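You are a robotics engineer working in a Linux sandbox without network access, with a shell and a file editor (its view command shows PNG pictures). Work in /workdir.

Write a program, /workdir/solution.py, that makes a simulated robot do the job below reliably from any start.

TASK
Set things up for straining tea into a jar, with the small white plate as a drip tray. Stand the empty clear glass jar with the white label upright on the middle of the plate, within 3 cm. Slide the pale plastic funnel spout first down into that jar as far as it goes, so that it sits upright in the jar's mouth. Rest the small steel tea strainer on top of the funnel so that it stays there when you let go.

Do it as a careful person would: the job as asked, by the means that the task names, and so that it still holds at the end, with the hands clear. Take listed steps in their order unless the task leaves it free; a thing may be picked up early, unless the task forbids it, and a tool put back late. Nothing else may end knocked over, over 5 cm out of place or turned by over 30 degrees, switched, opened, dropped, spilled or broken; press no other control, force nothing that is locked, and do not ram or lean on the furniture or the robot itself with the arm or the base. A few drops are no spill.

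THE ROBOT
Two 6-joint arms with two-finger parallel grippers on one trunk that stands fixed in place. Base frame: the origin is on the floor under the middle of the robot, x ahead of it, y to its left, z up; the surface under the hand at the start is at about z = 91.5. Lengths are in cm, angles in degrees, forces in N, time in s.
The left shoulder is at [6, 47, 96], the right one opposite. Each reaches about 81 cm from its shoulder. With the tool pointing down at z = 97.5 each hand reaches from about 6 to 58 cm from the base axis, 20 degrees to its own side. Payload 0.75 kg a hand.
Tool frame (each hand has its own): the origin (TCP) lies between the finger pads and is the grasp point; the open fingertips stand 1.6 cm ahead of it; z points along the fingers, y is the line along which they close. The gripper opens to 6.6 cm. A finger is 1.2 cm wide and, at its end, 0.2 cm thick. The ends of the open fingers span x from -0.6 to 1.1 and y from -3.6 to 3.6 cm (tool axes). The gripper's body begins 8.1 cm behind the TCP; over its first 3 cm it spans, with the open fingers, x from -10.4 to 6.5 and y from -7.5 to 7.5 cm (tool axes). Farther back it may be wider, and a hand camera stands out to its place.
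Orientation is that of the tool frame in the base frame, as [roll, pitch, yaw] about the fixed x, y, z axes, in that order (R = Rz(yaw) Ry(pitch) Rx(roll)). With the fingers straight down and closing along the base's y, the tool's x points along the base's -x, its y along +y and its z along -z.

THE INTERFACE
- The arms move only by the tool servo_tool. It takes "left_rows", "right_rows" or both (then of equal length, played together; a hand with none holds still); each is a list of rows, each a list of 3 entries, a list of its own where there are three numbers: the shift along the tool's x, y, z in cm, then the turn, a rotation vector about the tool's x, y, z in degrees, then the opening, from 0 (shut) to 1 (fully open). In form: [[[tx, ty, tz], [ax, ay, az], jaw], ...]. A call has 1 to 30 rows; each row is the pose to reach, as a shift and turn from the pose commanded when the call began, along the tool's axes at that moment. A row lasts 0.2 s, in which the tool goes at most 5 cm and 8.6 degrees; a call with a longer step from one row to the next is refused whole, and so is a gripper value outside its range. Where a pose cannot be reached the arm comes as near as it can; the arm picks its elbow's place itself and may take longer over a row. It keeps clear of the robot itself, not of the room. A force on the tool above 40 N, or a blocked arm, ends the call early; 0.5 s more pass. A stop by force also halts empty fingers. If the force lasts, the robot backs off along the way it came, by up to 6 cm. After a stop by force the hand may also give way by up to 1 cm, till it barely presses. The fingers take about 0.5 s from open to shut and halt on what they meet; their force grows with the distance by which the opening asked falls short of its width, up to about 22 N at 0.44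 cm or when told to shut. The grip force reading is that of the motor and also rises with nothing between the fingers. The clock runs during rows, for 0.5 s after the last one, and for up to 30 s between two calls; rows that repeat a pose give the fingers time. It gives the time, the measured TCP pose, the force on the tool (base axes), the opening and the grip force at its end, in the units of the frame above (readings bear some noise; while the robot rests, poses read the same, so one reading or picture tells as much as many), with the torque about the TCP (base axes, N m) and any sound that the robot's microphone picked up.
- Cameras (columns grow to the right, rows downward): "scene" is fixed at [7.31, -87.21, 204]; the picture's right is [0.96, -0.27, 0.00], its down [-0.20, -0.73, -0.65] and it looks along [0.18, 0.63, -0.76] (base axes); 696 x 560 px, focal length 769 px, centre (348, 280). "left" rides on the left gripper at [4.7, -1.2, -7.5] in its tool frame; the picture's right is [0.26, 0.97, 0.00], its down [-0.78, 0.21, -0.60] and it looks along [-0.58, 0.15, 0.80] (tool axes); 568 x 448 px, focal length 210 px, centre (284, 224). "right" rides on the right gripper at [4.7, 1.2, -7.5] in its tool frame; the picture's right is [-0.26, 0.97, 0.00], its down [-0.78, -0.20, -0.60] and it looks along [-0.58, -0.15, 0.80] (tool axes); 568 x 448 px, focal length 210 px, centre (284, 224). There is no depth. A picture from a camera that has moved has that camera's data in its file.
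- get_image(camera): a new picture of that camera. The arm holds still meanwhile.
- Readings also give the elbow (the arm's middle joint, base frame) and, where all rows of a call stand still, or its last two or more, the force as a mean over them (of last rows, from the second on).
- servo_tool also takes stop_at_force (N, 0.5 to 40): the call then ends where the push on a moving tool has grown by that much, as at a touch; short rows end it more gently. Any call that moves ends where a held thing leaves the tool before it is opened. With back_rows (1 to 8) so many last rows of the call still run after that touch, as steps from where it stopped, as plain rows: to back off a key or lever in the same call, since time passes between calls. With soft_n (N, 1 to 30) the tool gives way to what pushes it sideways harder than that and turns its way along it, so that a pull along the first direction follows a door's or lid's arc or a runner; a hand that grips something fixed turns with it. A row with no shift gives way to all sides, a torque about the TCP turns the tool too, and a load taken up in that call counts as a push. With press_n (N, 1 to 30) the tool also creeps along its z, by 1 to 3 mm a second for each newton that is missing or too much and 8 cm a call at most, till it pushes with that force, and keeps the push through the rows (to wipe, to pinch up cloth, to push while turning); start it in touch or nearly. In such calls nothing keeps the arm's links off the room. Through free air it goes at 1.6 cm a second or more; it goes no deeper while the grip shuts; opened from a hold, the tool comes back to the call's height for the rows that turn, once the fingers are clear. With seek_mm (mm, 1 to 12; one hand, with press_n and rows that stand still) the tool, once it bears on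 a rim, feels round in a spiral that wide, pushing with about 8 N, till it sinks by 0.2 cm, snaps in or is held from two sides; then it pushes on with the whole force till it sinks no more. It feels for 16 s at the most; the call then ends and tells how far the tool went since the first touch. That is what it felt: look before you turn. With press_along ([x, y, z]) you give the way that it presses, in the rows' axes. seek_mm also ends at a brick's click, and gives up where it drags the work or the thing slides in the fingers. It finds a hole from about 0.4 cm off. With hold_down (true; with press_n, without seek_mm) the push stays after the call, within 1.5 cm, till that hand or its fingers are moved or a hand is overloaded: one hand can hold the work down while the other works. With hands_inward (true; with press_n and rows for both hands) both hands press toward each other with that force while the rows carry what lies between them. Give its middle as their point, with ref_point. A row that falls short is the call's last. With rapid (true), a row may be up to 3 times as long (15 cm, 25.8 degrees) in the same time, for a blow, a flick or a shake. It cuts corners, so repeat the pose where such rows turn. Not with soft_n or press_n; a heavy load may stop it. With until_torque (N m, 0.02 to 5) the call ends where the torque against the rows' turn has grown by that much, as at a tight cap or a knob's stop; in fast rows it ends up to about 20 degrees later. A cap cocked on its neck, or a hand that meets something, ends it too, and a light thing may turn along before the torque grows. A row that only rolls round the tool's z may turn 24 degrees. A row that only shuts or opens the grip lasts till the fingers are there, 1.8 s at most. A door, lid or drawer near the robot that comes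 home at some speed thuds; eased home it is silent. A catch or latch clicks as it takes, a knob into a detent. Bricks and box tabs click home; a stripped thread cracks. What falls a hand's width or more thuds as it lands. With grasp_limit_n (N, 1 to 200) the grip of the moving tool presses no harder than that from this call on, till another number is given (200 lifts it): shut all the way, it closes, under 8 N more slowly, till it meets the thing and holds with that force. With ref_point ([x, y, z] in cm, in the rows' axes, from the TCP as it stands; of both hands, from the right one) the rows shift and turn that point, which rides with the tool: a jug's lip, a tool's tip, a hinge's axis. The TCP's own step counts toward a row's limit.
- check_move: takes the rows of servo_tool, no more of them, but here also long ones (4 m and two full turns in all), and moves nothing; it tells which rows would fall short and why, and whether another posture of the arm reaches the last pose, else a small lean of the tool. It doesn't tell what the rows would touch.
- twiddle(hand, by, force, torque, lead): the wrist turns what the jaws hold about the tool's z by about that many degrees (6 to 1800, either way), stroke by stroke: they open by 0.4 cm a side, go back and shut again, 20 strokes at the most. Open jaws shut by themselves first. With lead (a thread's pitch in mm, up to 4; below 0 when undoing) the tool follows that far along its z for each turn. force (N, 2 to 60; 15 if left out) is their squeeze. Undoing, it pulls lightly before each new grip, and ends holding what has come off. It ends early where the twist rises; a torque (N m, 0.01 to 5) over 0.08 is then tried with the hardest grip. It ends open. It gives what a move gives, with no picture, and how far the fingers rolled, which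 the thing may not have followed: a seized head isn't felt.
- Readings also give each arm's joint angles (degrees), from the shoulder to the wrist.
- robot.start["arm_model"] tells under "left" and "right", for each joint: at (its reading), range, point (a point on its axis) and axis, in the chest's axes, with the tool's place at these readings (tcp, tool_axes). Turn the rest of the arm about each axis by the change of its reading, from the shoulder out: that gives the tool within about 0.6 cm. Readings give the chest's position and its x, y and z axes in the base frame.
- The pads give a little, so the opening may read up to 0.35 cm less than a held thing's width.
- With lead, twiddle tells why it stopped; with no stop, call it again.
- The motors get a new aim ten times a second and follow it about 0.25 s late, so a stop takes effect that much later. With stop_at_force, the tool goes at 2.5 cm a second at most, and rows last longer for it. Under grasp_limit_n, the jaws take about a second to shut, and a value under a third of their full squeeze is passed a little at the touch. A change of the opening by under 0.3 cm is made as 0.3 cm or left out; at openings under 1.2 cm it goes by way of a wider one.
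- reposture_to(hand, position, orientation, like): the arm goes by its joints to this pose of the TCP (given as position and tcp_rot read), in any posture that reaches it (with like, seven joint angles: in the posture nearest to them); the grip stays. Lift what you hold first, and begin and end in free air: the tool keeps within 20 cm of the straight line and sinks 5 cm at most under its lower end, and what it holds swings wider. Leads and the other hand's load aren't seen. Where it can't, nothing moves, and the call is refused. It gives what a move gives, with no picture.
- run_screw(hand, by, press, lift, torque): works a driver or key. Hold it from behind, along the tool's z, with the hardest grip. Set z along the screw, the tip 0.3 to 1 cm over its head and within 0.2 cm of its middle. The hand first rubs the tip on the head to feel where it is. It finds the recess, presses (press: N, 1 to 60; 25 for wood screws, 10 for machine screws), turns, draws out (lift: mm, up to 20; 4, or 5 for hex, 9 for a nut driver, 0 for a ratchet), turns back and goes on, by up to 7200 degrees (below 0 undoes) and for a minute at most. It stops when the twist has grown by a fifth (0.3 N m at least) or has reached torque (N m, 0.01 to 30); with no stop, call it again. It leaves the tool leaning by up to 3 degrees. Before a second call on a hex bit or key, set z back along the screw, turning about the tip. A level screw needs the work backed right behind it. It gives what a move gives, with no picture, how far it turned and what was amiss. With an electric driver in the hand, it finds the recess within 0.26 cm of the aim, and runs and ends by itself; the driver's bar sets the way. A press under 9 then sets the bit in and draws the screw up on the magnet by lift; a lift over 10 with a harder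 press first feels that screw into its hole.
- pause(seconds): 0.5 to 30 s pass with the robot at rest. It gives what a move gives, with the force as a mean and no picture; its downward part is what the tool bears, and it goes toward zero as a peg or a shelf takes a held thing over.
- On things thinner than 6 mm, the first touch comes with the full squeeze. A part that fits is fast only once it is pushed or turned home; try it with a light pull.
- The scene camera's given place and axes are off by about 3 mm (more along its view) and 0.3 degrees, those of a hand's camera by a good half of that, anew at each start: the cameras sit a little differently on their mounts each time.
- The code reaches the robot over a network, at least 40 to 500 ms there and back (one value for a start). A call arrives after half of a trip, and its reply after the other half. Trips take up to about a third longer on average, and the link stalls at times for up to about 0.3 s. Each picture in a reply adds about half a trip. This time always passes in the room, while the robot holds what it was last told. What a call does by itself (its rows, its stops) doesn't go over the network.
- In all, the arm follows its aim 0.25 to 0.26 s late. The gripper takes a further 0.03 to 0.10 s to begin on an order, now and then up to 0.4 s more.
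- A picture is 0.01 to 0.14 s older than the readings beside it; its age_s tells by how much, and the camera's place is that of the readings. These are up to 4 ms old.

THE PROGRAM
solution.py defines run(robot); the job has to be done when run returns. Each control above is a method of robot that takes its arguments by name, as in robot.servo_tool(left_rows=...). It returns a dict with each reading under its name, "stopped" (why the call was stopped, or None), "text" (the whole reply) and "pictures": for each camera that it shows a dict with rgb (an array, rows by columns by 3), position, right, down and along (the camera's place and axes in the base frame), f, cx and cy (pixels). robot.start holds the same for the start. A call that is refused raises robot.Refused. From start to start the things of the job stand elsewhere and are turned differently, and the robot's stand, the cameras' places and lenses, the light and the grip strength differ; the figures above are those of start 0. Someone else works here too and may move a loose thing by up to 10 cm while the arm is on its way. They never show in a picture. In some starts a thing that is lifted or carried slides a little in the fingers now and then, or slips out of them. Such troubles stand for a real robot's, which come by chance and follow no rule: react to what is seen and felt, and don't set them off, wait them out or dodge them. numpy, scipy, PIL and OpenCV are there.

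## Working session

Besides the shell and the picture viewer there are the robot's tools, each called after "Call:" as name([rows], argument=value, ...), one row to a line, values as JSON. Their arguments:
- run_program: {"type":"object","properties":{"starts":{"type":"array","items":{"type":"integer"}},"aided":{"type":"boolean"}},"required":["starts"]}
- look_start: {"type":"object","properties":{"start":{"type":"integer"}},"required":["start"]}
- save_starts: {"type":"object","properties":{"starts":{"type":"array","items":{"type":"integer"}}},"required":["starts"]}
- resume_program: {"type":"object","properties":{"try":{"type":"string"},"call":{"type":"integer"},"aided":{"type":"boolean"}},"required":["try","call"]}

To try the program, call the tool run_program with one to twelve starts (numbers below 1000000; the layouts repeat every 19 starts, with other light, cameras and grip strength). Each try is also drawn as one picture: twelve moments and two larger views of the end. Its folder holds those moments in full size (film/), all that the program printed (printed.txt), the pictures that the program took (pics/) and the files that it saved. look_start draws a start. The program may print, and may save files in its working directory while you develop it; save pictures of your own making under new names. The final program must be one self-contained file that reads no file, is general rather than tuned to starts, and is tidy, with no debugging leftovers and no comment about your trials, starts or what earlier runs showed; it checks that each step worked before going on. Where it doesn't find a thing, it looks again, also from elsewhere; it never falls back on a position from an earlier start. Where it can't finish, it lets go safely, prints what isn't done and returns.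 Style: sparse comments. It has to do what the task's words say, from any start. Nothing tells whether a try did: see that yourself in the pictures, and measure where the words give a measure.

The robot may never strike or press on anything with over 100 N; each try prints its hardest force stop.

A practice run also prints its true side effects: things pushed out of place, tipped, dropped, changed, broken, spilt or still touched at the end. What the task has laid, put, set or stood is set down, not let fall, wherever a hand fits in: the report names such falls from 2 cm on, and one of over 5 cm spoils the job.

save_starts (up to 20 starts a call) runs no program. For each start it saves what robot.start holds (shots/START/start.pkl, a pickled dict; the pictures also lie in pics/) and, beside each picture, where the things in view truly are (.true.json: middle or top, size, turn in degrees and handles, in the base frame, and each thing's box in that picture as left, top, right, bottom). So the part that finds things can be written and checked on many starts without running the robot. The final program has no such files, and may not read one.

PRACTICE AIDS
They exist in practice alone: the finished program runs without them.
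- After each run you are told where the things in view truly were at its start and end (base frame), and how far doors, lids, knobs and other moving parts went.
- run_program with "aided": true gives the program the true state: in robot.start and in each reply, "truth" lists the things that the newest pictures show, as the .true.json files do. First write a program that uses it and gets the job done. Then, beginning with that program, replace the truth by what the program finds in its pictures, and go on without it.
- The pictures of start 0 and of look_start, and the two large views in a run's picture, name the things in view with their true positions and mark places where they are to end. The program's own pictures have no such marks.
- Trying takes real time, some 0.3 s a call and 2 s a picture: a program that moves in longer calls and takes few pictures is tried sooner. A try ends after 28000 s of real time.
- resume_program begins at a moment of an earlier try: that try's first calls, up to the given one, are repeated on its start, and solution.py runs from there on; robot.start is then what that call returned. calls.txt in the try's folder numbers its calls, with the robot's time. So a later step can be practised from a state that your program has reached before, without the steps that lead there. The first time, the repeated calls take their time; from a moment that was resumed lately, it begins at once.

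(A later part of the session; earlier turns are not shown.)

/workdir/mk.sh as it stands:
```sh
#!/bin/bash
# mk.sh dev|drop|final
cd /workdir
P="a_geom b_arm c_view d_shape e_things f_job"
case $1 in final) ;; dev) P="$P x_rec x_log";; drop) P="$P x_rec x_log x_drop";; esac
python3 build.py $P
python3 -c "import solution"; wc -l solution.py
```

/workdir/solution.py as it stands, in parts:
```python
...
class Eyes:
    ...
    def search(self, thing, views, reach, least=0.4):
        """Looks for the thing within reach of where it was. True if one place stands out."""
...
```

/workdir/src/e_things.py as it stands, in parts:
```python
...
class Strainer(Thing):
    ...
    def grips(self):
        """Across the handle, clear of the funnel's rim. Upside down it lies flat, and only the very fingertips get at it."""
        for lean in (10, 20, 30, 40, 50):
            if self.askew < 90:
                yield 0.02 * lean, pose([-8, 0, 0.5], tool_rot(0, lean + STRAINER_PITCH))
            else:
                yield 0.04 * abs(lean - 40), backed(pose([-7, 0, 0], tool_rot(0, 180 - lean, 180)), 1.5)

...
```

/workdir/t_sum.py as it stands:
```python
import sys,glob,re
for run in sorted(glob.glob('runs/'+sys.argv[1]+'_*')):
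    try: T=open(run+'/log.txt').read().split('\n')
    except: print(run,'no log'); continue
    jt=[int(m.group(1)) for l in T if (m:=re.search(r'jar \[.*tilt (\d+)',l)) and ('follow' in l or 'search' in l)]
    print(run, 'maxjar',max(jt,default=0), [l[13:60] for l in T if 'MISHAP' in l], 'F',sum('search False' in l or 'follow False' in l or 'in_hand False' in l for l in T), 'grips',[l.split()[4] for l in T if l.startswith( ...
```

Call:
run_program(starts=[28,33,34,36,37,38,39], aided=true)

```text
start 28: the program ran to its end; ended at 272 s after 119 calls; force stops 0; side effects: none; picture: runs/022_start28/film.png
truly, at the start (base frame, cm): glass jar middle [47.2, 17.6, 96.7], turned 179.0 degrees; side plate middle [41.0, 0.0, 92.0], turned -90.0 degrees; funnel middle [46.0, -18.0, 99.0], turned -90.0 degrees; tea strainer middle [35.2, 25.5, 93.4], turned -96.0 degrees; front left ring knob middle [31.4, -45.2, 81.2], turned to 0.0 degrees (shut 0.0, open 180.0); front right ring knob middle [31.4, -52.4, 81.2], turned to 0.0 degrees (shut 0.0, open 180.0); rear left ring knob middle [31.4, -59.6, 81.2], turned to 0.0 degrees (shut 0.0, open 180.0); tumbler middle [46.0, -18.0, 95.6], turned -90.0 degrees; rear right ring knob middle [31.4, -66.8, 81.2], turned to 0.0 degrees (shut 0.0, open 180.0); blender plug middle [56.2, 5.7, 92.7], turned -58.0 degrees; scouring sponge middle [53.0, 31.0, 92.4]; tomato middle [60.4, 27.4, 95.4], turned 110.0 degrees; oven heat knob middle [31.4, -74.0, 81.2], turned to 0.0 degrees (shut 0.0, open 220.0); cooling rack middle [67.8, -64.7, 95.7], turned -90.0 degrees
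truly, at the end (base frame, cm): glass jar middle [40.8, -0.3, 97.3], turned 172.0 degrees; side plate middle [41.0, 0.0, 92.0], turned -90.0 degrees; funnel middle [40.7, 0.0, 99.6], turned -70.0 degrees; glass jar top [40.8, -0.3, 92.0], turned 172.0 degrees; tea strainer middle [39.2, 3.4, 106.7], turned -69.0 degrees; rear left ring knob middle [31.4, -59.6, 81.2], turned to 0.0 degrees (shut 0.0, open 180.0); rear right ring knob middle [31.4, -66.8, 81.2], turned to 0.0 degrees (shut 0.0, open 180.0); front right ring knob middle [31.4, -52.4, 81.2], turned to 0.0 degrees (shut 0.0, open 180.0); oven heat knob middle [31.4, -74.0, 81.2], turned to 0.0 degrees (shut 0.0, open 220.0); front left ring knob middle [31.4, -45.2, 81.2], turned to 0.0 degrees (shut 0.0, open 180.0); oven lamp knob middle [31.4, -81.2, 81.2], turned to 0.0 degrees (shut 0.0, open 60.0)
truly, parts that move: front left ring knob turns from 0 (shut) to 180 (open) degrees: 0 at the start, 0 to 0 on the way, 0 at the end; front right ring knob turns from 0 (shut) to 180 (open) degrees: 0 at the start, 0 to 0 on the way, 0 at the end; rear left ring knob turns from 0 (shut) to 180 (open) degrees: 0 at the start, 0 to 0 on the way, 0 at the end; rear right ring knob turns from 0 (shut) to 180 (open) degrees: 0 at the start, 0 to 0 on the way, 0 at the end; oven heat knob turns from 0 (shut) to 220 (open) degrees: 0 at the start, 0 to 0 on the way, 0 at the end; oven lamp knob turns from 0 (shut) to 60 (open) degrees: 0 at the start, 0 to 0 on the way, 0 at the end; utensil drawer slides from 0 (shut) to 370 (open) mm: 0 at the start, 0 to 0 on the way, 0 at the end; blender button slides from 0 (shut) to 2 (open) mm: -0 at the start, -0 to -0 on the way, -0 at the end
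tilts [0, 0, 3, 17]

start 33: the program ran to its end; ended at 284 s after 115 calls; force stops 0; side effects: none; picture: runs/022_start33/film.png
truly, at the start (base frame, cm): glass jar middle [42.2, 13.0, 96.7], turned 22.0 degrees; side plate middle [34.3, -5.8, 92.0], turned 2.0 degrees; funnel middle [41.0, -23.0, 99.0], turned -90.0 degrees; glass jar top [42.2, 13.0, 91.4], turned 22.0 degrees; tea strainer middle [31.0, 17.0, 93.4], turned -90.0 degrees; tumbler middle [41.0, -23.0, 95.6], turned -90.0 degrees; front left ring knob middle [26.4, -50.2, 81.2], turned to 0.0 degrees (shut 0.0, open 180.0); scouring sponge middle [48.0, 26.0, 92.4]; front right ring knob middle [26.4, -57.4, 81.2], turned to 0.0 degrees (shut 0.0, open 180.0); tomato middle [57.0, 30.8, 95.5], turned 160.0 degrees; apricot middle [54.3, 26.6, 94.9], turned -90.0 degrees; teapot lid middle [52.8, 66.6, 92.5], turned -80.0 degrees; rear left ring knob middle [26.4, -64.6, 81.2], turned to 0.0 degrees (shut 0.0, open 180.0); tomato middle [55.4, 22.4, 95.4], turned 110.0 degrees; cutlery drawer middle [46.1, 40.2, 77.5], slid to 0.0 (shut 0.0, open 37.0); glass teapot middle [65.5, 57.8, 96.9], turned -84.0 degrees
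truly, at the end (base frame, cm): glass jar middle [34.5, -5.8, 97.3], turned 20.0 degrees; side plate middle [34.3, -5.8, 92.0], turned 2.0 degrees; funnel middle [34.5, -5.6, 99.6], turned -98.0 degrees; glass jar top [34.5, -5.8, 92.0], turned 20.0 degrees; tea strainer middle [33.7, -2.0, 106.7], turned -80.0 degrees; rear left ring knob middle [26.4, -64.6, 81.2], turned to 0.0 degrees (shut 0.0, open 180.0); front right ring knob middle [26.4, -57.4, 81.2], turned to 0.0 degrees (shut 0.0, open 180.0); rear right ring knob middle [26.4, -71.8, 81.2], turned to 0.0 degrees (shut 0.0, open 180.0); front left ring knob middle [26.4, -50.2, 81.2], turned to 0.0 degrees (shut 0.0, open 180.0); oven heat knob middle [26.4, -79.0, 81.2], turned to 0.0 degrees (shut 0.0, open 220.0); oven lamp knob middle [26.4, -86.2, 81.2], turned to 0.0 degrees (shut 0.0, open 60.0); teapot lid middle [52.8, 66.6, 92.5], turned -80.0 degrees
truly, parts that move: front left ring knob turns from 0 (shut) to 180 (open) degrees: 0 at the start, 0 to 0 on the way, 0 at the end; front right ring knob turns from 0 (shut) to 180 (open) degrees: 0 at the start, 0 to 0 on the way, 0 at the end; rear left ring knob turns from 0 (shut) to 180 (open) degrees: 0 at the start, 0 to 0 on the way, 0 at the end; cutlery drawer slides from 0 (shut) to 370 (open) mm: 0 at the start, 0 to 0 on the way, 0 at the end; utensil drawer slides from 0 (shut) to 370 (open) mm: 0 at the start, 0 to 0 on the way, 0 at the end; blender button slides from 0 (shut) to 2 (open) mm: -0 at the start, -0 to -0 on the way, -0 at the end; rear right ring knob turns from 0 (shut) to 180 (open) degrees: 0 at the start, 0 to 0 on the way, 0 at the end; oven heat knob turns from 0 (shut) to 220 (open) degrees: 0 at the start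, 0 to 0 on the way, 0 at the end
tilts [0, 0, 3, 16]

start 34: the program ran to its end; ended at 256 s after 117 calls; force stops 0; side effects: none; picture: runs/022_start34/film.png
truly, at the start (base frame, cm): glass jar middle [47.7, 18.3, 96.7], turned 19.0 degrees; side plate middle [41.0, 0.0, 92.0], turned -90.0 degrees; funnel middle [46.0, -18.0, 99.0], turned -90.0 degrees; tea strainer middle [34.4, 23.5, 93.4], turned 90.0 degrees; front left ring knob middle [31.4, -45.2, 81.2], turned to 0.0 degrees (shut 0.0, open 180.0); front right ring knob middle [31.4, -52.4, 81.2], turned to 0.0 degrees (shut 0.0, open 180.0); rear left ring knob middle [31.4, -59.6, 81.2], turned to 0.0 degrees (shut 0.0, open 180.0); tumbler middle [46.0, -18.0, 95.6], turned -90.0 degrees; rear right ring knob middle [31.4, -66.8, 81.2], turned to 0.0 degrees (shut 0.0, open 180.0); blender plug middle [56.2, 5.7, 92.7], turned -58.0 degrees; scouring sponge middle [53.0, 31.0, 92.4]; oven heat knob middle [31.4, -74.0, 81.2], turned to 0.0 degrees (shut 0.0, open 220.0); tomato middle [60.4, 27.4, 95.4], turned 110.0 degrees; cooling rack middle [67.8, -64.7, 95.7], turned -90.0 degrees; salt lid middle [62.8, -11.2, 104.8], turned -142.0 degrees
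truly, at the end (base frame, cm): glass jar middle [41.1, 0.1, 97.3], turned 19.0 degrees; side plate middle [41.0, 0.0, 92.0], turned -90.0 degrees; funnel middle [40.9, 0.4, 99.6], turned -100.0 degrees; glass jar top [41.1, 0.1, 92.0], turned 19.0 degrees; tea strainer middle [38.0, 2.7, 106.7], turned -40.0 degrees; rear left ring knob middle [31.4, -59.6, 81.2], turned to 0.0 degrees (shut 0.0, open 180.0); rear right ring knob middle [31.4, -66.8, 81.2], turned to 0.0 degrees (shut 0.0, open 180.0); front right ring knob middle [31.4, -52.4, 81.2], turned to 0.0 degrees (shut 0.0, open 180.0); oven heat knob middle [31.4, -74.0, 81.2], turned to 0.0 degrees (shut 0.0, open 220.0); front left ring knob middle [31.4, -45.2, 81.2], turned to 0.0 degrees (shut 0.0, open 180.0); oven lamp knob middle [31.4, -81.2, 81.2], turned to 0.0 degrees (shut 0.0, open 60.0); teapot lid middle [57.8, 71.6, 92.5], turned -80.0 degrees
truly, parts that move: front left ring knob turns from 0 (shut) to 180 (open) degrees: 0 at the start, 0 to 0 on the way, 0 at the end; front right ring knob turns from 0 (shut) to 180 (open) degrees: 0 at the start, 0 to 0 on the way, 0 at the end; rear left ring knob turns from 0 (shut) to 180 (open) degrees: 0 at the start, 0 to 0 on the way, 0 at the end; rear right ring knob turns from 0 (shut) to 180 (open) degrees: 0 at the start, 0 to 0 on the way, 0 at the end; oven heat knob turns from 0 (shut) to 220 (open) degrees: 0 at the start, 0 to 0 on the way, 0 at the end; oven lamp knob turns from 0 (shut) to 60 (open) degrees: 0 at the start, 0 to 0 on the way, 0 at the end; utensil drawer slides from 0 (shut) to 370 (open) mm: 0 at the start, 0 to 0 on the way, 0 at the end; blender button slides from 0 (shut) to 2 (open) mm: -0 at the start,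 -0 to -0 on the way, -0 at the end
tilts [0, 0, 3, 17]

start 36: the program ran to its end; ended at 296 s after 125 calls; force stops 0; side effects: none; picture: runs/022_start36/film.png
truly, at the start (base frame, cm): glass jar middle [52.0, 17.1, 96.7], turned -96.0 degrees; side plate middle [46.0, 0.0, 92.0], turned -90.0 degrees; funnel middle [51.0, -18.0, 99.0], turned -90.0 degrees; glass jar top [52.0, 17.1, 91.4], turned -96.0 degrees; tea strainer middle [40.3, 27.4, 93.4], turned -99.0 degrees; front left ring knob middle [36.4, -45.2, 81.2], turned to 0.0 degrees (shut 0.0, open 180.0); front right ring knob middle [36.4, -52.4, 81.2], turned to 0.0 degrees (shut 0.0, open 180.0); rear left ring knob middle [36.4, -59.6, 81.2], turned to 0.0 degrees (shut 0.0, open 180.0); rear right ring knob middle [36.4, -66.8, 81.2], turned to 0.0 degrees (shut 0.0, open 180.0); scouring sponge middle [58.0, 31.0, 92.4]; tumbler middle [51.0, -18.0, 95.6], turned -90.0 degrees; blender plug middle [61.2, 5.7, 92.7], turned -58.0 degrees; tomato middle [65.4, 27.4, 95.4], turned 110.0 degrees; oven heat knob middle [36.4, -74.0, 81.2], turned to 0.0 degrees (shut 0.0, open 220.0); apricot middle [64.3, 31.6, 94.9], turned -90.0 degrees
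truly, at the end (base frame, cm): glass jar middle [46.1, -0.3, 97.3], turned -107.0 degrees; side plate middle [46.0, 0.0, 92.0], turned -90.0 degrees; funnel middle [46.1, -0.3, 99.6], turned -76.0 degrees; glass jar top [46.1, -0.3, 92.0], turned -107.0 degrees; tea strainer middle [43.7, 3.1, 106.5], turned -59.0 degrees; rear left ring knob middle [36.4, -59.6, 81.2], turned to 0.0 degrees (shut 0.0, open 180.0); rear right ring knob middle [36.4, -66.8, 81.2], turned to 0.0 degrees (shut 0.0, open 180.0); front right ring knob middle [36.4, -52.4, 81.2], turned to 0.0 degrees (shut 0.0, open 180.0); oven heat knob middle [36.4, -74.0, 81.2], turned to 0.0 degrees (shut 0.0, open 220.0); front left ring knob middle [36.4, -45.2, 81.2], turned to 0.0 degrees (shut 0.0, open 180.0); oven lamp knob middle [36.4, -81.2, 81.2], turned to 0.0 degrees (shut 0.0, open 60.0)
truly, parts that move: front left ring knob turns from 0 (shut) to 180 (open) degrees: 0 at the start, 0 to 0 on the way, 0 at the end; front right ring knob turns from 0 (shut) to 180 (open) degrees: 0 at the start, 0 to 0 on the way, 0 at the end; rear left ring knob turns from 0 (shut) to 180 (open) degrees: 0 at the start, 0 to 0 on the way, 0 at the end; rear right ring knob turns from 0 (shut) to 180 (open) degrees: 0 at the start, 0 to 0 on the way, 0 at the end; oven heat knob turns from 0 (shut) to 220 (open) degrees: 0 at the start, 0 to 0 on the way, 0 at the end; oven lamp knob turns from 0 (shut) to 60 (open) degrees: 0 at the start, 0 to 0 on the way, 0 at the end; utensil drawer slides from 0 (shut) to 370 (open) mm: 0 at the start, 0 to 0 on the way, 0 at the end; blender button slides from 0 (shut) to 2 (open) mm: -0 at the start, -0 to -0 on the way, -0 at the end
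Trying again: the jar is not where it was.
tilts [0, 0, 1, 13]

start 37: the program ran to its end; ended at 335 s after 131 calls; force stops 0; side effects: none; picture: runs/022_start37/film.png
truly, at the start (base frame, cm): glass jar middle [50.3, 11.1, 96.7], turned 84.0 degrees; side plate middle [46.0, -5.0, 92.0], turned -90.0 degrees; funnel middle [51.0, -23.0, 99.0], turned -90.0 degrees; glass jar top [50.3, 11.1, 91.4], turned 84.0 degrees; tea strainer middle [41.0, 17.0, 93.4], turned -90.0 degrees; front left ring knob middle [36.4, -50.2, 81.2], turned to 0.0 degrees (shut 0.0, open 180.0); front right ring knob middle [36.4, -57.4, 81.2], turned to 0.0 degrees (shut 0.0, open 180.0); tumbler middle [51.0, -23.0, 95.6], turned -90.0 degrees; rear left ring knob middle [36.4, -64.6, 81.2], turned to 0.0 degrees (shut 0.0, open 180.0); scouring sponge middle [58.0, 26.0, 92.4]; rear right ring knob middle [36.4, -71.8, 81.2], turned to 0.0 degrees (shut 0.0, open 180.0); teapot lid middle [62.8, 66.6, 92.5], turned -80.0 degrees
truly, at the end (base frame, cm): glass jar middle [45.8, -5.1, 97.3], turned 40.0 degrees; side plate middle [46.0, -5.0, 92.0], turned -90.0 degrees; funnel middle [45.5, -5.1, 99.6], turned -83.0 degrees; glass jar top [45.8, -5.1, 92.0], turned 40.0 degrees; tea strainer middle [43.8, -1.5, 106.6], turned -61.0 degrees; rear left ring knob middle [36.4, -64.6, 81.2], turned to 0.0 degrees (shut 0.0, open 180.0); front right ring knob middle [36.4, -57.4, 81.2], turned to 0.0 degrees (shut 0.0, open 180.0); rear right ring knob middle [36.4, -71.8, 81.2], turned to 0.0 degrees (shut 0.0, open 180.0); front left ring knob middle [36.4, -50.2, 81.2], turned to 0.0 degrees (shut 0.0, open 180.0); oven heat knob middle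 [36.4, -79.0, 81.2], turned to 0.0 degrees (shut 0.0, open 220.0); oven lamp knob middle [36.4, -86.2, 81.2], turned to 0.0 degrees (shut 0.0, open 60.0)
truly, parts that move: front left ring knob turns from 0 (shut) to 180 (open) degrees: 0 at the start, 0 to 0 on the way, 0 at the end; front right ring knob turns from 0 (shut) to 180 (open) degrees: 0 at the start, 0 to 0 on the way, 0 at the end; rear left ring knob turns from 0 (shut) to 180 (open) degrees: 0 at the start, 0 to 0 on the way, 0 at the end; rear right ring knob turns from 0 (shut) to 180 (open) degrees: 0 at the start, 0 to 0 on the way, 0 at the end; oven heat knob turns from 0 (shut) to 220 (open) degrees: 0 at the start, 0 to 0 on the way, 0 at the end; oven lamp knob turns from 0 (shut) to 60 (open) degrees: 0 at the start, 0 to 0 on the way, 0 at the end; utensil drawer slides from 0 (shut) to 370 (open) mm: 0 at the start, 0 to 0 on the way, 0 at the end; blender button slides from 0 (shut) to 2 (open) mm: -0 at the start, -0 to -0 on the way, -0 at the end
Trying again: the strainer is not where it was.
tilts [0, 0, 3, 15]

start 38: the program ran to its end; ended at 313 s after 121 calls; force stops 0; side effects: none; picture: runs/022_start38/film.png
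truly, at the start (base frame, cm): glass jar middle [42.1, 18.6, 96.7], turned -9.0 degrees; side plate middle [36.0, 0.0, 92.0], turned -90.0 degrees; funnel middle [41.0, -18.0, 99.0], turned -90.0 degrees; glass jar top [42.1, 18.6, 91.4], turned -9.0 degrees; tea strainer middle [29.4, 23.7, 93.4], turned 95.0 degrees; front left ring knob middle [26.4, -45.2, 81.2], turned to 0.0 degrees (shut 0.0, open 180.0); front right ring knob middle [26.4, -52.4, 81.2], turned to 0.0 degrees (shut 0.0, open 180.0); rear left ring knob middle [26.4, -59.6, 81.2], turned to 0.0 degrees (shut 0.0, open 180.0); blender plug middle [51.2, 5.7, 92.7], turned -58.0 degrees; tumbler middle [41.0, -18.0, 95.6], turned -90.0 degrees; scouring sponge middle [48.0, 31.0, 92.4]; rear right ring knob middle [26.4, -66.8, 81.2], turned to 0.0 degrees (shut 0.0, open 180.0); tomato middle [55.4, 27.4, 95.4], turned 110.0 degrees; cooling rack middle [62.8, -64.7, 95.7], turned -90.0 degrees; tomato middle [65.7, 14.0, 112.0], turned 61.0 degrees; rye loaf middle [65.0, -64.6, 103.0]
truly, at the end (base frame, cm): glass jar middle [35.7, -0.2, 97.3], turned -11.0 degrees; side plate middle [36.0, 0.0, 92.0], turned -90.0 degrees; funnel middle [35.4, -0.1, 99.6], turned -93.0 degrees; glass jar top [35.7, -0.2, 92.0], turned -11.0 degrees; tea strainer middle [32.3, 1.9, 106.8], turned -30.0 degrees; rear left ring knob middle [26.4, -59.6, 81.2], turned to 0.0 degrees (shut 0.0, open 180.0); front right ring knob middle [26.4, -52.4, 81.2], turned to 0.0 degrees (shut 0.0, open 180.0); rear right ring knob middle [26.4, -66.8, 81.2], turned to 0.0 degrees (shut 0.0, open 180.0); front left ring knob middle [26.4, -45.2, 81.2], turned to 0.0 degrees (shut 0.0, open 180.0); oven heat knob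 middle [26.4, -74.0, 81.2], turned to 0.0 degrees (shut 0.0, open 220.0); oven lamp knob middle [26.4, -81.2, 81.2], turned to 0.0 degrees (shut 0.0, open 60.0); cutlery drawer middle [46.1, 45.2, 77.5], slid to 0.0 (shut 0.0, open 37.0); scouring sponge middle [48.0, 31.0, 92.4]
truly, parts that move: front left ring knob turns from 0 (shut) to 180 (open) degrees: 0 at the start, 0 to 0 on the way, 0 at the end; front right ring knob turns from 0 (shut) to 180 (open) degrees: 0 at the start, 0 to 0 on the way, 0 at the end; rear left ring knob turns from 0 (shut) to 180 (open) degrees: 0 at the start, 0 to 0 on the way, 0 at the end; rear right ring knob turns from 0 (shut) to 180 (open) degrees: 0 at the start, 0 to 0 on the way, 0 at the end; oven heat knob turns from 0 (shut) to 220 (open) degrees: 0 at the start, 0 to 0 on the way, 0 at the end; oven lamp knob turns from 0 (shut) to 60 (open) degrees: 0 at the start, 0 to 0 on the way, 0 at the end; cutlery drawer slides from 0 (shut) to 370 (open) mm: 0 at the start, 0 to 0 on the way, 0 at the end; utensil drawer slides from 0 (shut) to 370 (open) mm: 0 at the start, 0 to 0 on the way, 0 at the end
tilts [0, 0, 4, 17]

start 39: the program ran to its end; ended at 287 s after 118 calls; force stops 0; side effects: none; picture: runs/022_start39/film.png
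truly, at the start (base frame, cm): glass jar middle [47.8, 22.6, 96.7], turned 62.0 degrees; side plate middle [41.0, 5.0, 92.0], turned -90.0 degrees; funnel middle [46.0, -13.0, 99.0], turned -90.0 degrees; glass jar top [47.8, 22.6, 91.4], turned 62.0 degrees; tea strainer middle [35.0, 31.3, 93.4], turned -83.0 degrees; front right ring knob middle [31.4, -47.4, 81.2], turned to 0.0 degrees (shut 0.0, open 180.0); front left ring knob middle [31.4, -40.2, 81.2], turned to 0.0 degrees (shut 0.0, open 180.0); rear left ring knob middle [31.4, -54.6, 81.2], turned to 0.0 degrees (shut 0.0, open 180.0); blender plug middle [56.2, 10.7, 92.7], turned -58.0 degrees; rear right ring knob middle [31.4, -61.8, 81.2], turned to 0.0 degrees (shut 0.0, open 180.0); scouring sponge middle [53.0, 36.0, 92.4]; tomato middle [60.4, 32.4, 95.4], turned 110.0 degrees; tomato middle [70.7, 19.0, 112.0], turned 61.0 degrees; oven heat knob middle [31.4, -69.0, 81.2], turned to 0.0 degrees (shut 0.0, open 220.0); apricot middle [59.3, 36.6, 94.9], turned -90.0 degrees; tomato middle [71.0, 25.2, 112.2], turned 9.0 degrees
truly, at the end (base frame, cm): glass jar middle [41.2, 5.3, 97.3], turned 142.0 degrees; side plate middle [41.0, 5.0, 92.0], turned -90.0 degrees; funnel middle [41.1, 5.3, 99.6], turned -99.0 degrees; glass jar top [41.2, 5.3, 92.0], turned 142.0 degrees; tea strainer middle [40.8, 9.3, 106.5], turned -81.0 degrees; rear right ring knob middle [31.4, -61.8, 81.2], turned to 0.0 degrees (shut 0.0, open 180.0); rear left ring knob middle [31.4, -54.6, 81.2], turned to 0.0 degrees (shut 0.0, open 180.0); oven heat knob middle [31.4, -69.0, 81.2], turned to 0.0 degrees (shut 0.0, open 220.0); front right ring knob middle [31.4, -47.4, 81.2], turned to 0.0 degrees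 (shut 0.0, open 180.0); oven lamp knob middle [31.4, -76.2, 81.2], turned to 0.0 degrees (shut 0.0, open 60.0); front left ring knob middle [31.4, -40.2, 81.2], turned to 0.0 degrees (shut 0.0, open 180.0)
truly, parts that move: front right ring knob turns from 0 (shut) to 180 (open) degrees: 0 at the start, 0 to 0 on the way, 0 at the end; front left ring knob turns from 0 (shut) to 180 (open) degrees: 0 at the start, 0 to 0 on the way, 0 at the end; rear left ring knob turns from 0 (shut) to 180 (open) degrees: 0 at the start, 0 to 0 on the way, 0 at the end; rear right ring knob turns from 0 (shut) to 180 (open) degrees: 0 at the start, 0 to 0 on the way, 0 at the end; oven heat knob turns from 0 (shut) to 220 (open) degrees: 0 at the start, 0 to 0 on the way, 0 at the end; oven lamp knob turns from 0 (shut) to 60 (open) degrees: 0 at the start, 0 to 0 on the way, 0 at the end; utensil drawer slides from 0 (shut) to 370 (open) mm: 0 at the start, 0 to 0 on the way, 0 at the end; blender button slides from 0 (shut) to 2 (open) mm: -0 at the start, -0 to -0 on the way, -0 at the end
tilts [0, 0, 1, 14]
```

```bash
cd /workdir && python3 t_b2.py runs/022* && python3 t_sum.py 022
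```

```text
022_start28    arm f  0.07 z  0.09 | perc f  0.65 z  0.30 | true f 0.96 z 106.9 st 19 ft 3 -> f 0.85 z 106.7 st 17 ft 3
022_start33    arm f  0.05 z -0.01 | perc f  0.21 z  0.54 | true f 1.10 z 106.8 st 18 ft 3 -> f 1.00 z 106.7 st 16 ft 3
022_start34    arm f  0.03 z  0.00 | perc f  0.22 z  0.32 | true f 0.83 z 106.8 st 17 ft 3 -> f 0.83 z 106.7 st 17 ft 3
022_start36    arm f  0.03 z  0.18 | perc f  0.34 z  0.19 | true f 0.98 z 106.8 st 19 ft 3 -> f 0.73 z 106.5 st 13 ft 1
022_start37    arm f  0.07 z -0.02 | perc f  0.21 z  0.03 | true f 0.71 z 106.7 st 16 ft 3 -> f 0.76 z 106.6 st 15 ft 3
022_start38    arm f -0.17 z  0.07 | perc f  0.04 z  0.16 | true f 0.97 z 106.9 st 18 ft 4 -> f 0.89 z 106.8 st 17 ft 4
022_start39    arm f  0.01 z -0.14 | perc f  0.32 z  0.05 | true f 0.87 z 106.6 st 15 ft 1 -> f 0.87 z 106.5 st 14 ft 1
[  0.01   0.02   0.29   0.23   0.92 106.79  17.43   2.86] [0.08 0.09 0.17 0.16 0.12 0.1  1.4  0.83]
runs/022_start28 maxjar 0 [] F 0 grips ['0.42', '0.42', '1.68']
runs/022_start33 maxjar 0 [] F 0 grips ['0.42', '0.54', '1.68']
runs/022_start34 maxjar 0 [] F 0 grips ['0.44', '0.5', '1.68']
runs/022_start36 maxjar 0 ['confirm the jar is not where it was'] F 0 grips ['0.49', '0.36', '1.67']
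runs/022_start37 maxjar 0 ['confirm the strainer is not where it was'] F 0 grips ['0.44', '0.44', '1.63']
runs/022_start38 maxjar 0 [] F 0 grips ['0.41', '0.34', '1.53']
runs/022_start39 maxjar 0 [] F 0 grips ['0.37', '0.39', '1.52']
```

```bash
cd /workdir && grep -n "MISHAP\|DROP\|PLAN\|GRIP" runs/018_start4605/log.txt; n=$(grep -n "force" runs/018_start4605/log.txt | head -1 | cut -d: -f1); sed -n "$((n-22)),$((n+12))p" runs/018_start4605/log.txt | cut -c1-220
```

```text
25:PLAN jar left [-3.4  0.1 11.1] z [ 0.05 -0.42 -0.91] 0s
36:GRIP 32 left 0 0.43 28.0
48:GRIP 41 left 0.42 2.81 0.0
59:PLAN funnel right [-4.55 -0.   -0.45] z [ 0.28  0.5  -0.82] 1s
70:GRIP 59 right 0 0.4 28.0
88:GRIP 72 right 0.5 3.28 0.1
100:PLAN strainer left [-7.   0.   0.5] z [ 0.01 -0.37 -0.93] 0s
111:GRIP 90 left 0 1.48 27.5
116:DROP strainer 6 [ 37.22  16.88 111.18]
118:!! MISHAP in move the strainer slipped
119:GRIP 97 left 0.7 4.61 0.0
134:PLAN strainer left [-7.   0.   0.5] z [ 0.29 -0.27 -0.92] 0s
145:!! MISHAP in move stopped in row 2 (left hand): the force on the tool passed its limit at 40 N (the readings are from after the stop)
146:GRIP 119 left 0.7 4.61 0.0
161:PLAN strainer left [-7.   0.   0.5] z [ 0.33 -0.41 -0.85] 0s
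172:GRIP 141 left 0 1.48 28.1
191:GRIP 158 left 0.7 4.57 0.1
go 100 right t222.1 n1 [ 33.3   -6.92 114.43] err [-0.13  0.04 -0.43] slack 10.0 F [10. 13.  8.] o 6.59  
  pic 101 left 94 [-1.6  -3.64 -1.27 -0.15 -0.99  1.04]
  pic 102 right 96 [ 2.86 -1.67  0.51 -0.25  0.15  1.18]
  follow True 1.44 [0.45 0.48 0.51] plate [41.43  4.66 90.9 ] yaw 0 up [-1.  1.] ask 2 | d [ 0.41 -0.31 -0.1 ] yaw -90.0 tilt 0
  follow True 1.19 [0.37 0.24 0.57] jar [41.39  5.15 91.97] yaw 50 up [ 1. -2.] ask 2 | d [ 0.36 -0.2   0.37] yaw 47.0 tilt 0
  follow True 2.32 [0.78 0.83 0.71] funnel [ 41.45   4.95 106.55] yaw 0 up [1. 0.] ask 1 | d [ 0.38 -0.25  0.15] yaw -97.0 tilt 1
go 104 right t233.0 n1 [ 18.17 -60.41 109.2 ] err [ 0.17 -0.41 -0.8 ] slack 6.5 F [-5.  7. -7.] o 6.59  
go 105 left t235.8 n1 [ 38.71  15.93 118.37] err [0.19 0.11 0.15] slack 1.7 F [-17.  12. -16.] o 6.59  
  pic 106 left 74 [-1.77 -3.38 -0.88  0.01 -1.16  0.33]
go 107 left t239.5 n1 [ 34.24  12.27 118.24] err [-0.06 -0.02  0.02] slack 1.8 F [-11.  17. -16.] o 6.59  
  pic 108 left 178 [-1.96 -2.83 -1.94  0.1  -1.28  0.45]
  search True [0.72, 0.7, 0.7, 0.69, 0.53, 0.52] [0.12 0.39 0.21] strainer [36.29 17.71 94.89] yaw -72 up [-15.  10.] ask 11 | d [ 0.19 -0.01  0.16] yaw -72.0 tilt 3 5s
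PLAN strainer left [-7.   0.   0.5] z [ 0.29 -0.27 -0.92] 0s
go 110 left t249.1 n1 [ 31.27  26.9  101.6 ] err [-0.24  0.23 -0.23] slack 6.3 F [ 8. -8.  4.] o 6.59  
  pic 111 left 52 [-1.22 -3.45 -1.96  0.13 -0.75  0.58]
  search True [0.51, 0.51, 0.5, 0.47, 0.43, 0.2] [0.39 0.12] strainer [36.43 17.78 94.78] yaw -73 up [-14.  11.] ask 10 | d [0.37 0.07 0.01] yaw -72.0 tilt 3 4s
  follow True 0.38 [0.38] strainer [36.45 17.79 94.71] yaw -73 up [-14.  11.] ask 10 | d [ 0.39  0.08 -0.06] yaw -72.0 tilt 3
go 113 left t255.8 n1 [33.17 25.38 97.2 ] err [-0.02 -0.15  0.01] slack 5.6 F [-1. -0.  6.] o 4.61  
  pic 114 left 31 [-1.33 -3.45 -1.79  0.13 -0.73  0.56]
  search True [0.5, 0.49, 0.47, 0.45, 0.44, 0.41] [0.39 0.11] strainer [36.25 17.74 94.52] yaw -74 up [-15.  12.] ask 11 | d [ 0.25  0.02 -0.3 ] yaw -72.0 tilt 3 4s
  follow True 0.39 [0.39] strainer [36.24 17.74 94.54] yaw -74 up [-15.  12.] ask 11 | d [ 0.23  0.03 -0.28] yaw -72.0 tilt 3
go 116 left t263.0 n2 [34.14 24.35 93.5 ] err [-0.06  0.05  0.42] slack 4.9 F [-4.  6. 24.] o 4.61  
go 118 left t265.4 n1 [34.25 24.26 93.5 ] err [ 0.05 -0.04  0.42] slack 4.9 F [-5.  2. -3.] o 4.61 stopped in row 2 (left hand): the force on the tool passed its limit at 40 N (the readings are from after the stop); the 
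!! MISHAP in move stopped in row 2 (left hand): the force on the tool passed its limit at 40 N (the readings are from after the stop)
GRIP 119 left 0.7 4.61 0.0
go 120 left t268.4 n1 [32.76 25.92 98.44] err [ 0.09 -0.01 -0.07] slack 5.5 F [  3.  -1. -10.] o 4.61  
go 121 left t270.8 n1 [ 32.14  15.59 114.76] err [-0.21  0.08 -0.09] slack 10.6 F [-6.  7. -6.] o 6.59  
go 122 right t276.8 n1 [ 33.3   -7.24 114.01] err [-0.13 -0.24 -0.85] slack 10.1 F [ -8. -10.  -8.] o 6.59  
  pic 123 left 98 [-1.64 -3.54 -1.61 -0.15 -1.07  0.95]
  pic 124 right 82 [ 2.83 -1.62  0.57 -0.27  0.15  1.18]
  follow True 1.52 [0.49 0.56 0.47] plate [41.42  4.72 90.94] yaw 0 up [-1.  1.] ask 1 | d [ 0.4  -0.26 -0.06] yaw -90.0 tilt 0
  follow True 1.2 [0.42 0.22 0.56] jar [41.24  5.18 92.13] yaw 52 up [ 2. -2.] ask 3 | d [ 0.35 -0.18  0.52] yaw 47.0 tilt 0
  follow True 2.35 [0.82 0.83 0.71] funnel [ 41.45   4.99 106.54] yaw 0 up [1. 0.] ask 1 | d [ 0.36 -0.24  0.14] yaw -97.0 tilt 1
go 126 right t287.8 n1 [ 18.13 -59.7  109.09] err [ 0.13  0.3  -0.91] slack 6.5 F [-4.  7. -8.] o 6.59  
go 127 left t290.7 n1 [ 36.11  18.99 112.84] err [ 0.13 -0.19  0.09] slack 5.2 F [-12.   9. -10.] o 6.59  
```

```bash
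cd /workdir && for r in runs/022*; do echo $r; awk '/PLAN strainer/{p=1; print} p&&/^go/{a=b;b=$0} p&&/follow/{f=$0} p&&/^GRIP/{print f; print a; print b; print; exit}' $r/log.txt | cut -c1-170; done
```

```text
runs/022_start28
PLAN strainer left [-8.   0.   0.5] z [-0.06 -0.52 -0.85] 0s
  follow True 0.36 [0.36] strainer [34.48 20.92 94.74] yaw -96 up [ 0. 15.] ask 2 | d [-0.19  0.08  0.01] yaw -96.0 tilt 0
go 94 left t213.1 n2 [35.5  28.75 93.1 ] err [ 0.15  0.02 -0.06] slack 5.9 F [1. 1. 6.] o 4.6  
go 95 left t214.2 n1 [35.33 28.71 92.97] err [-0.02 -0.02 -0.19] slack 5.9 F [ 8. -1.  1.] o 4.6  
GRIP 96 left 0 1.68 32.7
runs/022_start33
PLAN strainer left [-8.   0.   0.5] z [-0.   -0.64 -0.77] 0s
  follow True 0.33 [0.33] strainer [30.96 13.11 94.68] yaw -90 up [ 1. 14.] ask 1 | d [-0.08  0.83  0.02] yaw -90.0 tilt 0
go 90 left t217.7 n2 [30.99 20.98 93.28] err [ 0.09 -0.01  0.06] slack 4.4 F [ 1. -0.  8.] o 4.59  
go 91 left t219.0 n1 [30.96 20.95 93.21] err [ 0.06 -0.04 -0.01] slack 4.4 F [-1. -0.  6.] o 4.59  
GRIP 92 left 0 1.68 26.3
runs/022_start34
PLAN strainer left [-8.   0.   0.5] z [-0.    0.52 -0.85] 0s
  follow True 0.43 [0.43] strainer [34.11 27.28 94.76] yaw 91 up [  0. -14.] ask 1 | d [-0.21 -0.94  0.12] yaw 90.0 tilt 0
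go 92 left t196.5 n2 [34.16 19.35 93.38] err [-0.09 -0.04  0.04] slack 6.3 F [ 11. -16.  -0.] o 4.6  
go 93 left t197.5 n1 [34.22 19.39 93.36] err [-0.03  0.    0.02] slack 6.3 F [ 11. -15.  -2.] o 4.6  
GRIP 94 left 0 1.68 32.7
runs/022_start36
PLAN strainer left [-8.   0.   0.5] z [-0.08 -0.61 -0.79] 0s
  follow True 0.34 [0.34] strainer [40.03 24.24 94.68] yaw -98 up [ 5. 12.] ask 4 | d [0.37 1.54 0.14] yaw -99.0 tilt 0
go 101 left t234.3 n2 [41.23 32.06 93.55] err [ 0.1  -0.02  0.11] slack 9.6 F [ 4. -0.  8.] o 4.59  
go 102 left t235.5 n1 [41.13 32.11 93.29] err [-0.    0.03 -0.15] slack 9.6 F [ 5. -1.  4.] o 4.59  
GRIP 103 left 0 1.67 30.8
runs/022_start37
PLAN strainer left [-8.   0.   0.5] z [ 0.   -0.68 -0.73] 0s
PLAN strainer left [-8.   0.   0.5] z [ 0.13 -0.77 -0.62] 0s
  follow True 0.36 [0.36] strainer [47.03 11.44 94.26] yaw -80 up [-5. 11.] ask 4 | d [ 0.45  1.14 -0.21] yaw -80.0 tilt 3
go 104 left t265.7 n2 [45.68 19.13 93.24] err [-0.01 -0.13  0.11] slack 6.3 F [-11.   6.   2.] o 4.59  
go 105 left t267.0 n1 [45.87 19.23 93.18] err [ 0.18 -0.03  0.05] slack 6.3 F [ 1. -1.  6.] o 4.59  
GRIP 106 left 0 1.63 32.9
runs/022_start38
PLAN strainer left [-8.   0.   0.5] z [ 0.01  0.33 -0.95] 0s
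  follow True 0.42 [0.42] strainer [28.94 28.19 94.86] yaw 95 up [ -1. -15.] ask 2 | d [-0.05 -0.17  0.08] yaw 95.0 tilt 0
go 94 left t241.6 n2 [29.76 20.25 93.48] err [ 0.15 -0.13  0.28] slack 4.7 F [ 2. -4.  7.] o 4.59  
go 95 left t242.9 n1 [29.62 20.47 93.2 ] err [ 0.01  0.09 -0.  ] slack 4.7 F [-2.  3.  2.] o 4.56  
GRIP 96 left 0 1.53 33.4
runs/022_start39
PLAN strainer left [-8.   0.   0.5] z [ 0.04 -0.31 -0.95] 0s
  follow True 0.46 [0.46] strainer [35.68 26.8  94.55] yaw -82 up [-2. 13.] ask 1 | d [ 0.    0.18 -0.05] yaw -83.0 tilt 0
go 92 left t223.6 n2 [34.62 34.5  93.21] err [ 0.07 -0.12  0.01] slack 4.6 F [1. 0. 6.] o 4.6  
go 93 left t224.8 n1 [34.56 34.54 93.14] err [ 0.01 -0.08 -0.06] slack 4.6 F [ 3. -1.  3.] o 4.6  
GRIP 94 left 0 1.52 32.6
```

```bash
cd /workdir && sed -i 's/pose(\[-8, 0, 0.5\], tool_rot(0, lean + STRAINER_PITCH))/pose([-8, 0, 0.6], tool_rot(0, lean + STRAINER_PITCH))/' src/e_things.py && ./mk.sh final && cat build.py && head -20 solution.py && python3 - <<'EOF'
import ast,re
s=open('/workdir/solution.py').read(); t=ast.parse(s)
names=[n.name for n in ast.walk(t) if isinstance(n,(ast.FunctionDef,ast.ClassDef))]
names+= [x.id for n in t.body if isinstance(n,ast.Assign) for tg in n.targets for x in ast.walk(tg) if isinstance(x,ast.Name)]
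for n in set(names):
    if len(re.findall(r'\b'+n+r'\b',s))<2: print('unused',n)
print(max(len(l) for l in s.split('\n')))
print([l for l in s.split('\n') if re.search(r'truth|open\(|pickle|#',l)])
EOF
```

```text
1148 solution.py
import sys
open('/workdir/solution.py','w').write(''.join(open(f'/workdir/src/{p}.py').read() for p in sys.argv[1:]))
from contextlib import suppress
from itertools import product

import cv2
import numpy as np
from scipy.optimize import least_squares
from scipy.spatial.transform import Rotation

UP = np.array([0.0, 0.0, 1.0])


def unit(v):
    return np.asarray(v, float) / np.linalg.norm(v)


def turn(vec):
    return cv2.Rodrigues(np.radians(np.asarray(vec, float)))[0]


def turn_of(rot):
177
["# Outlines of the fingers in the left hand's picture, shut and open, for a focal length of 210 px."]
```

```bash
cd /workdir && python3 - <<'EOF'
p='src/a_geom.py'; s=open(p).read()
s='"""Stands the jar on the plate, seats the funnel in the jar and rests the strainer on the funnel. Units: cm and degrees."""\n\n'+s
open(p,'w').write(s)
EOF
./mk.sh final && cp solution.py final_v1.py
```

```text
1150 solution.py
```

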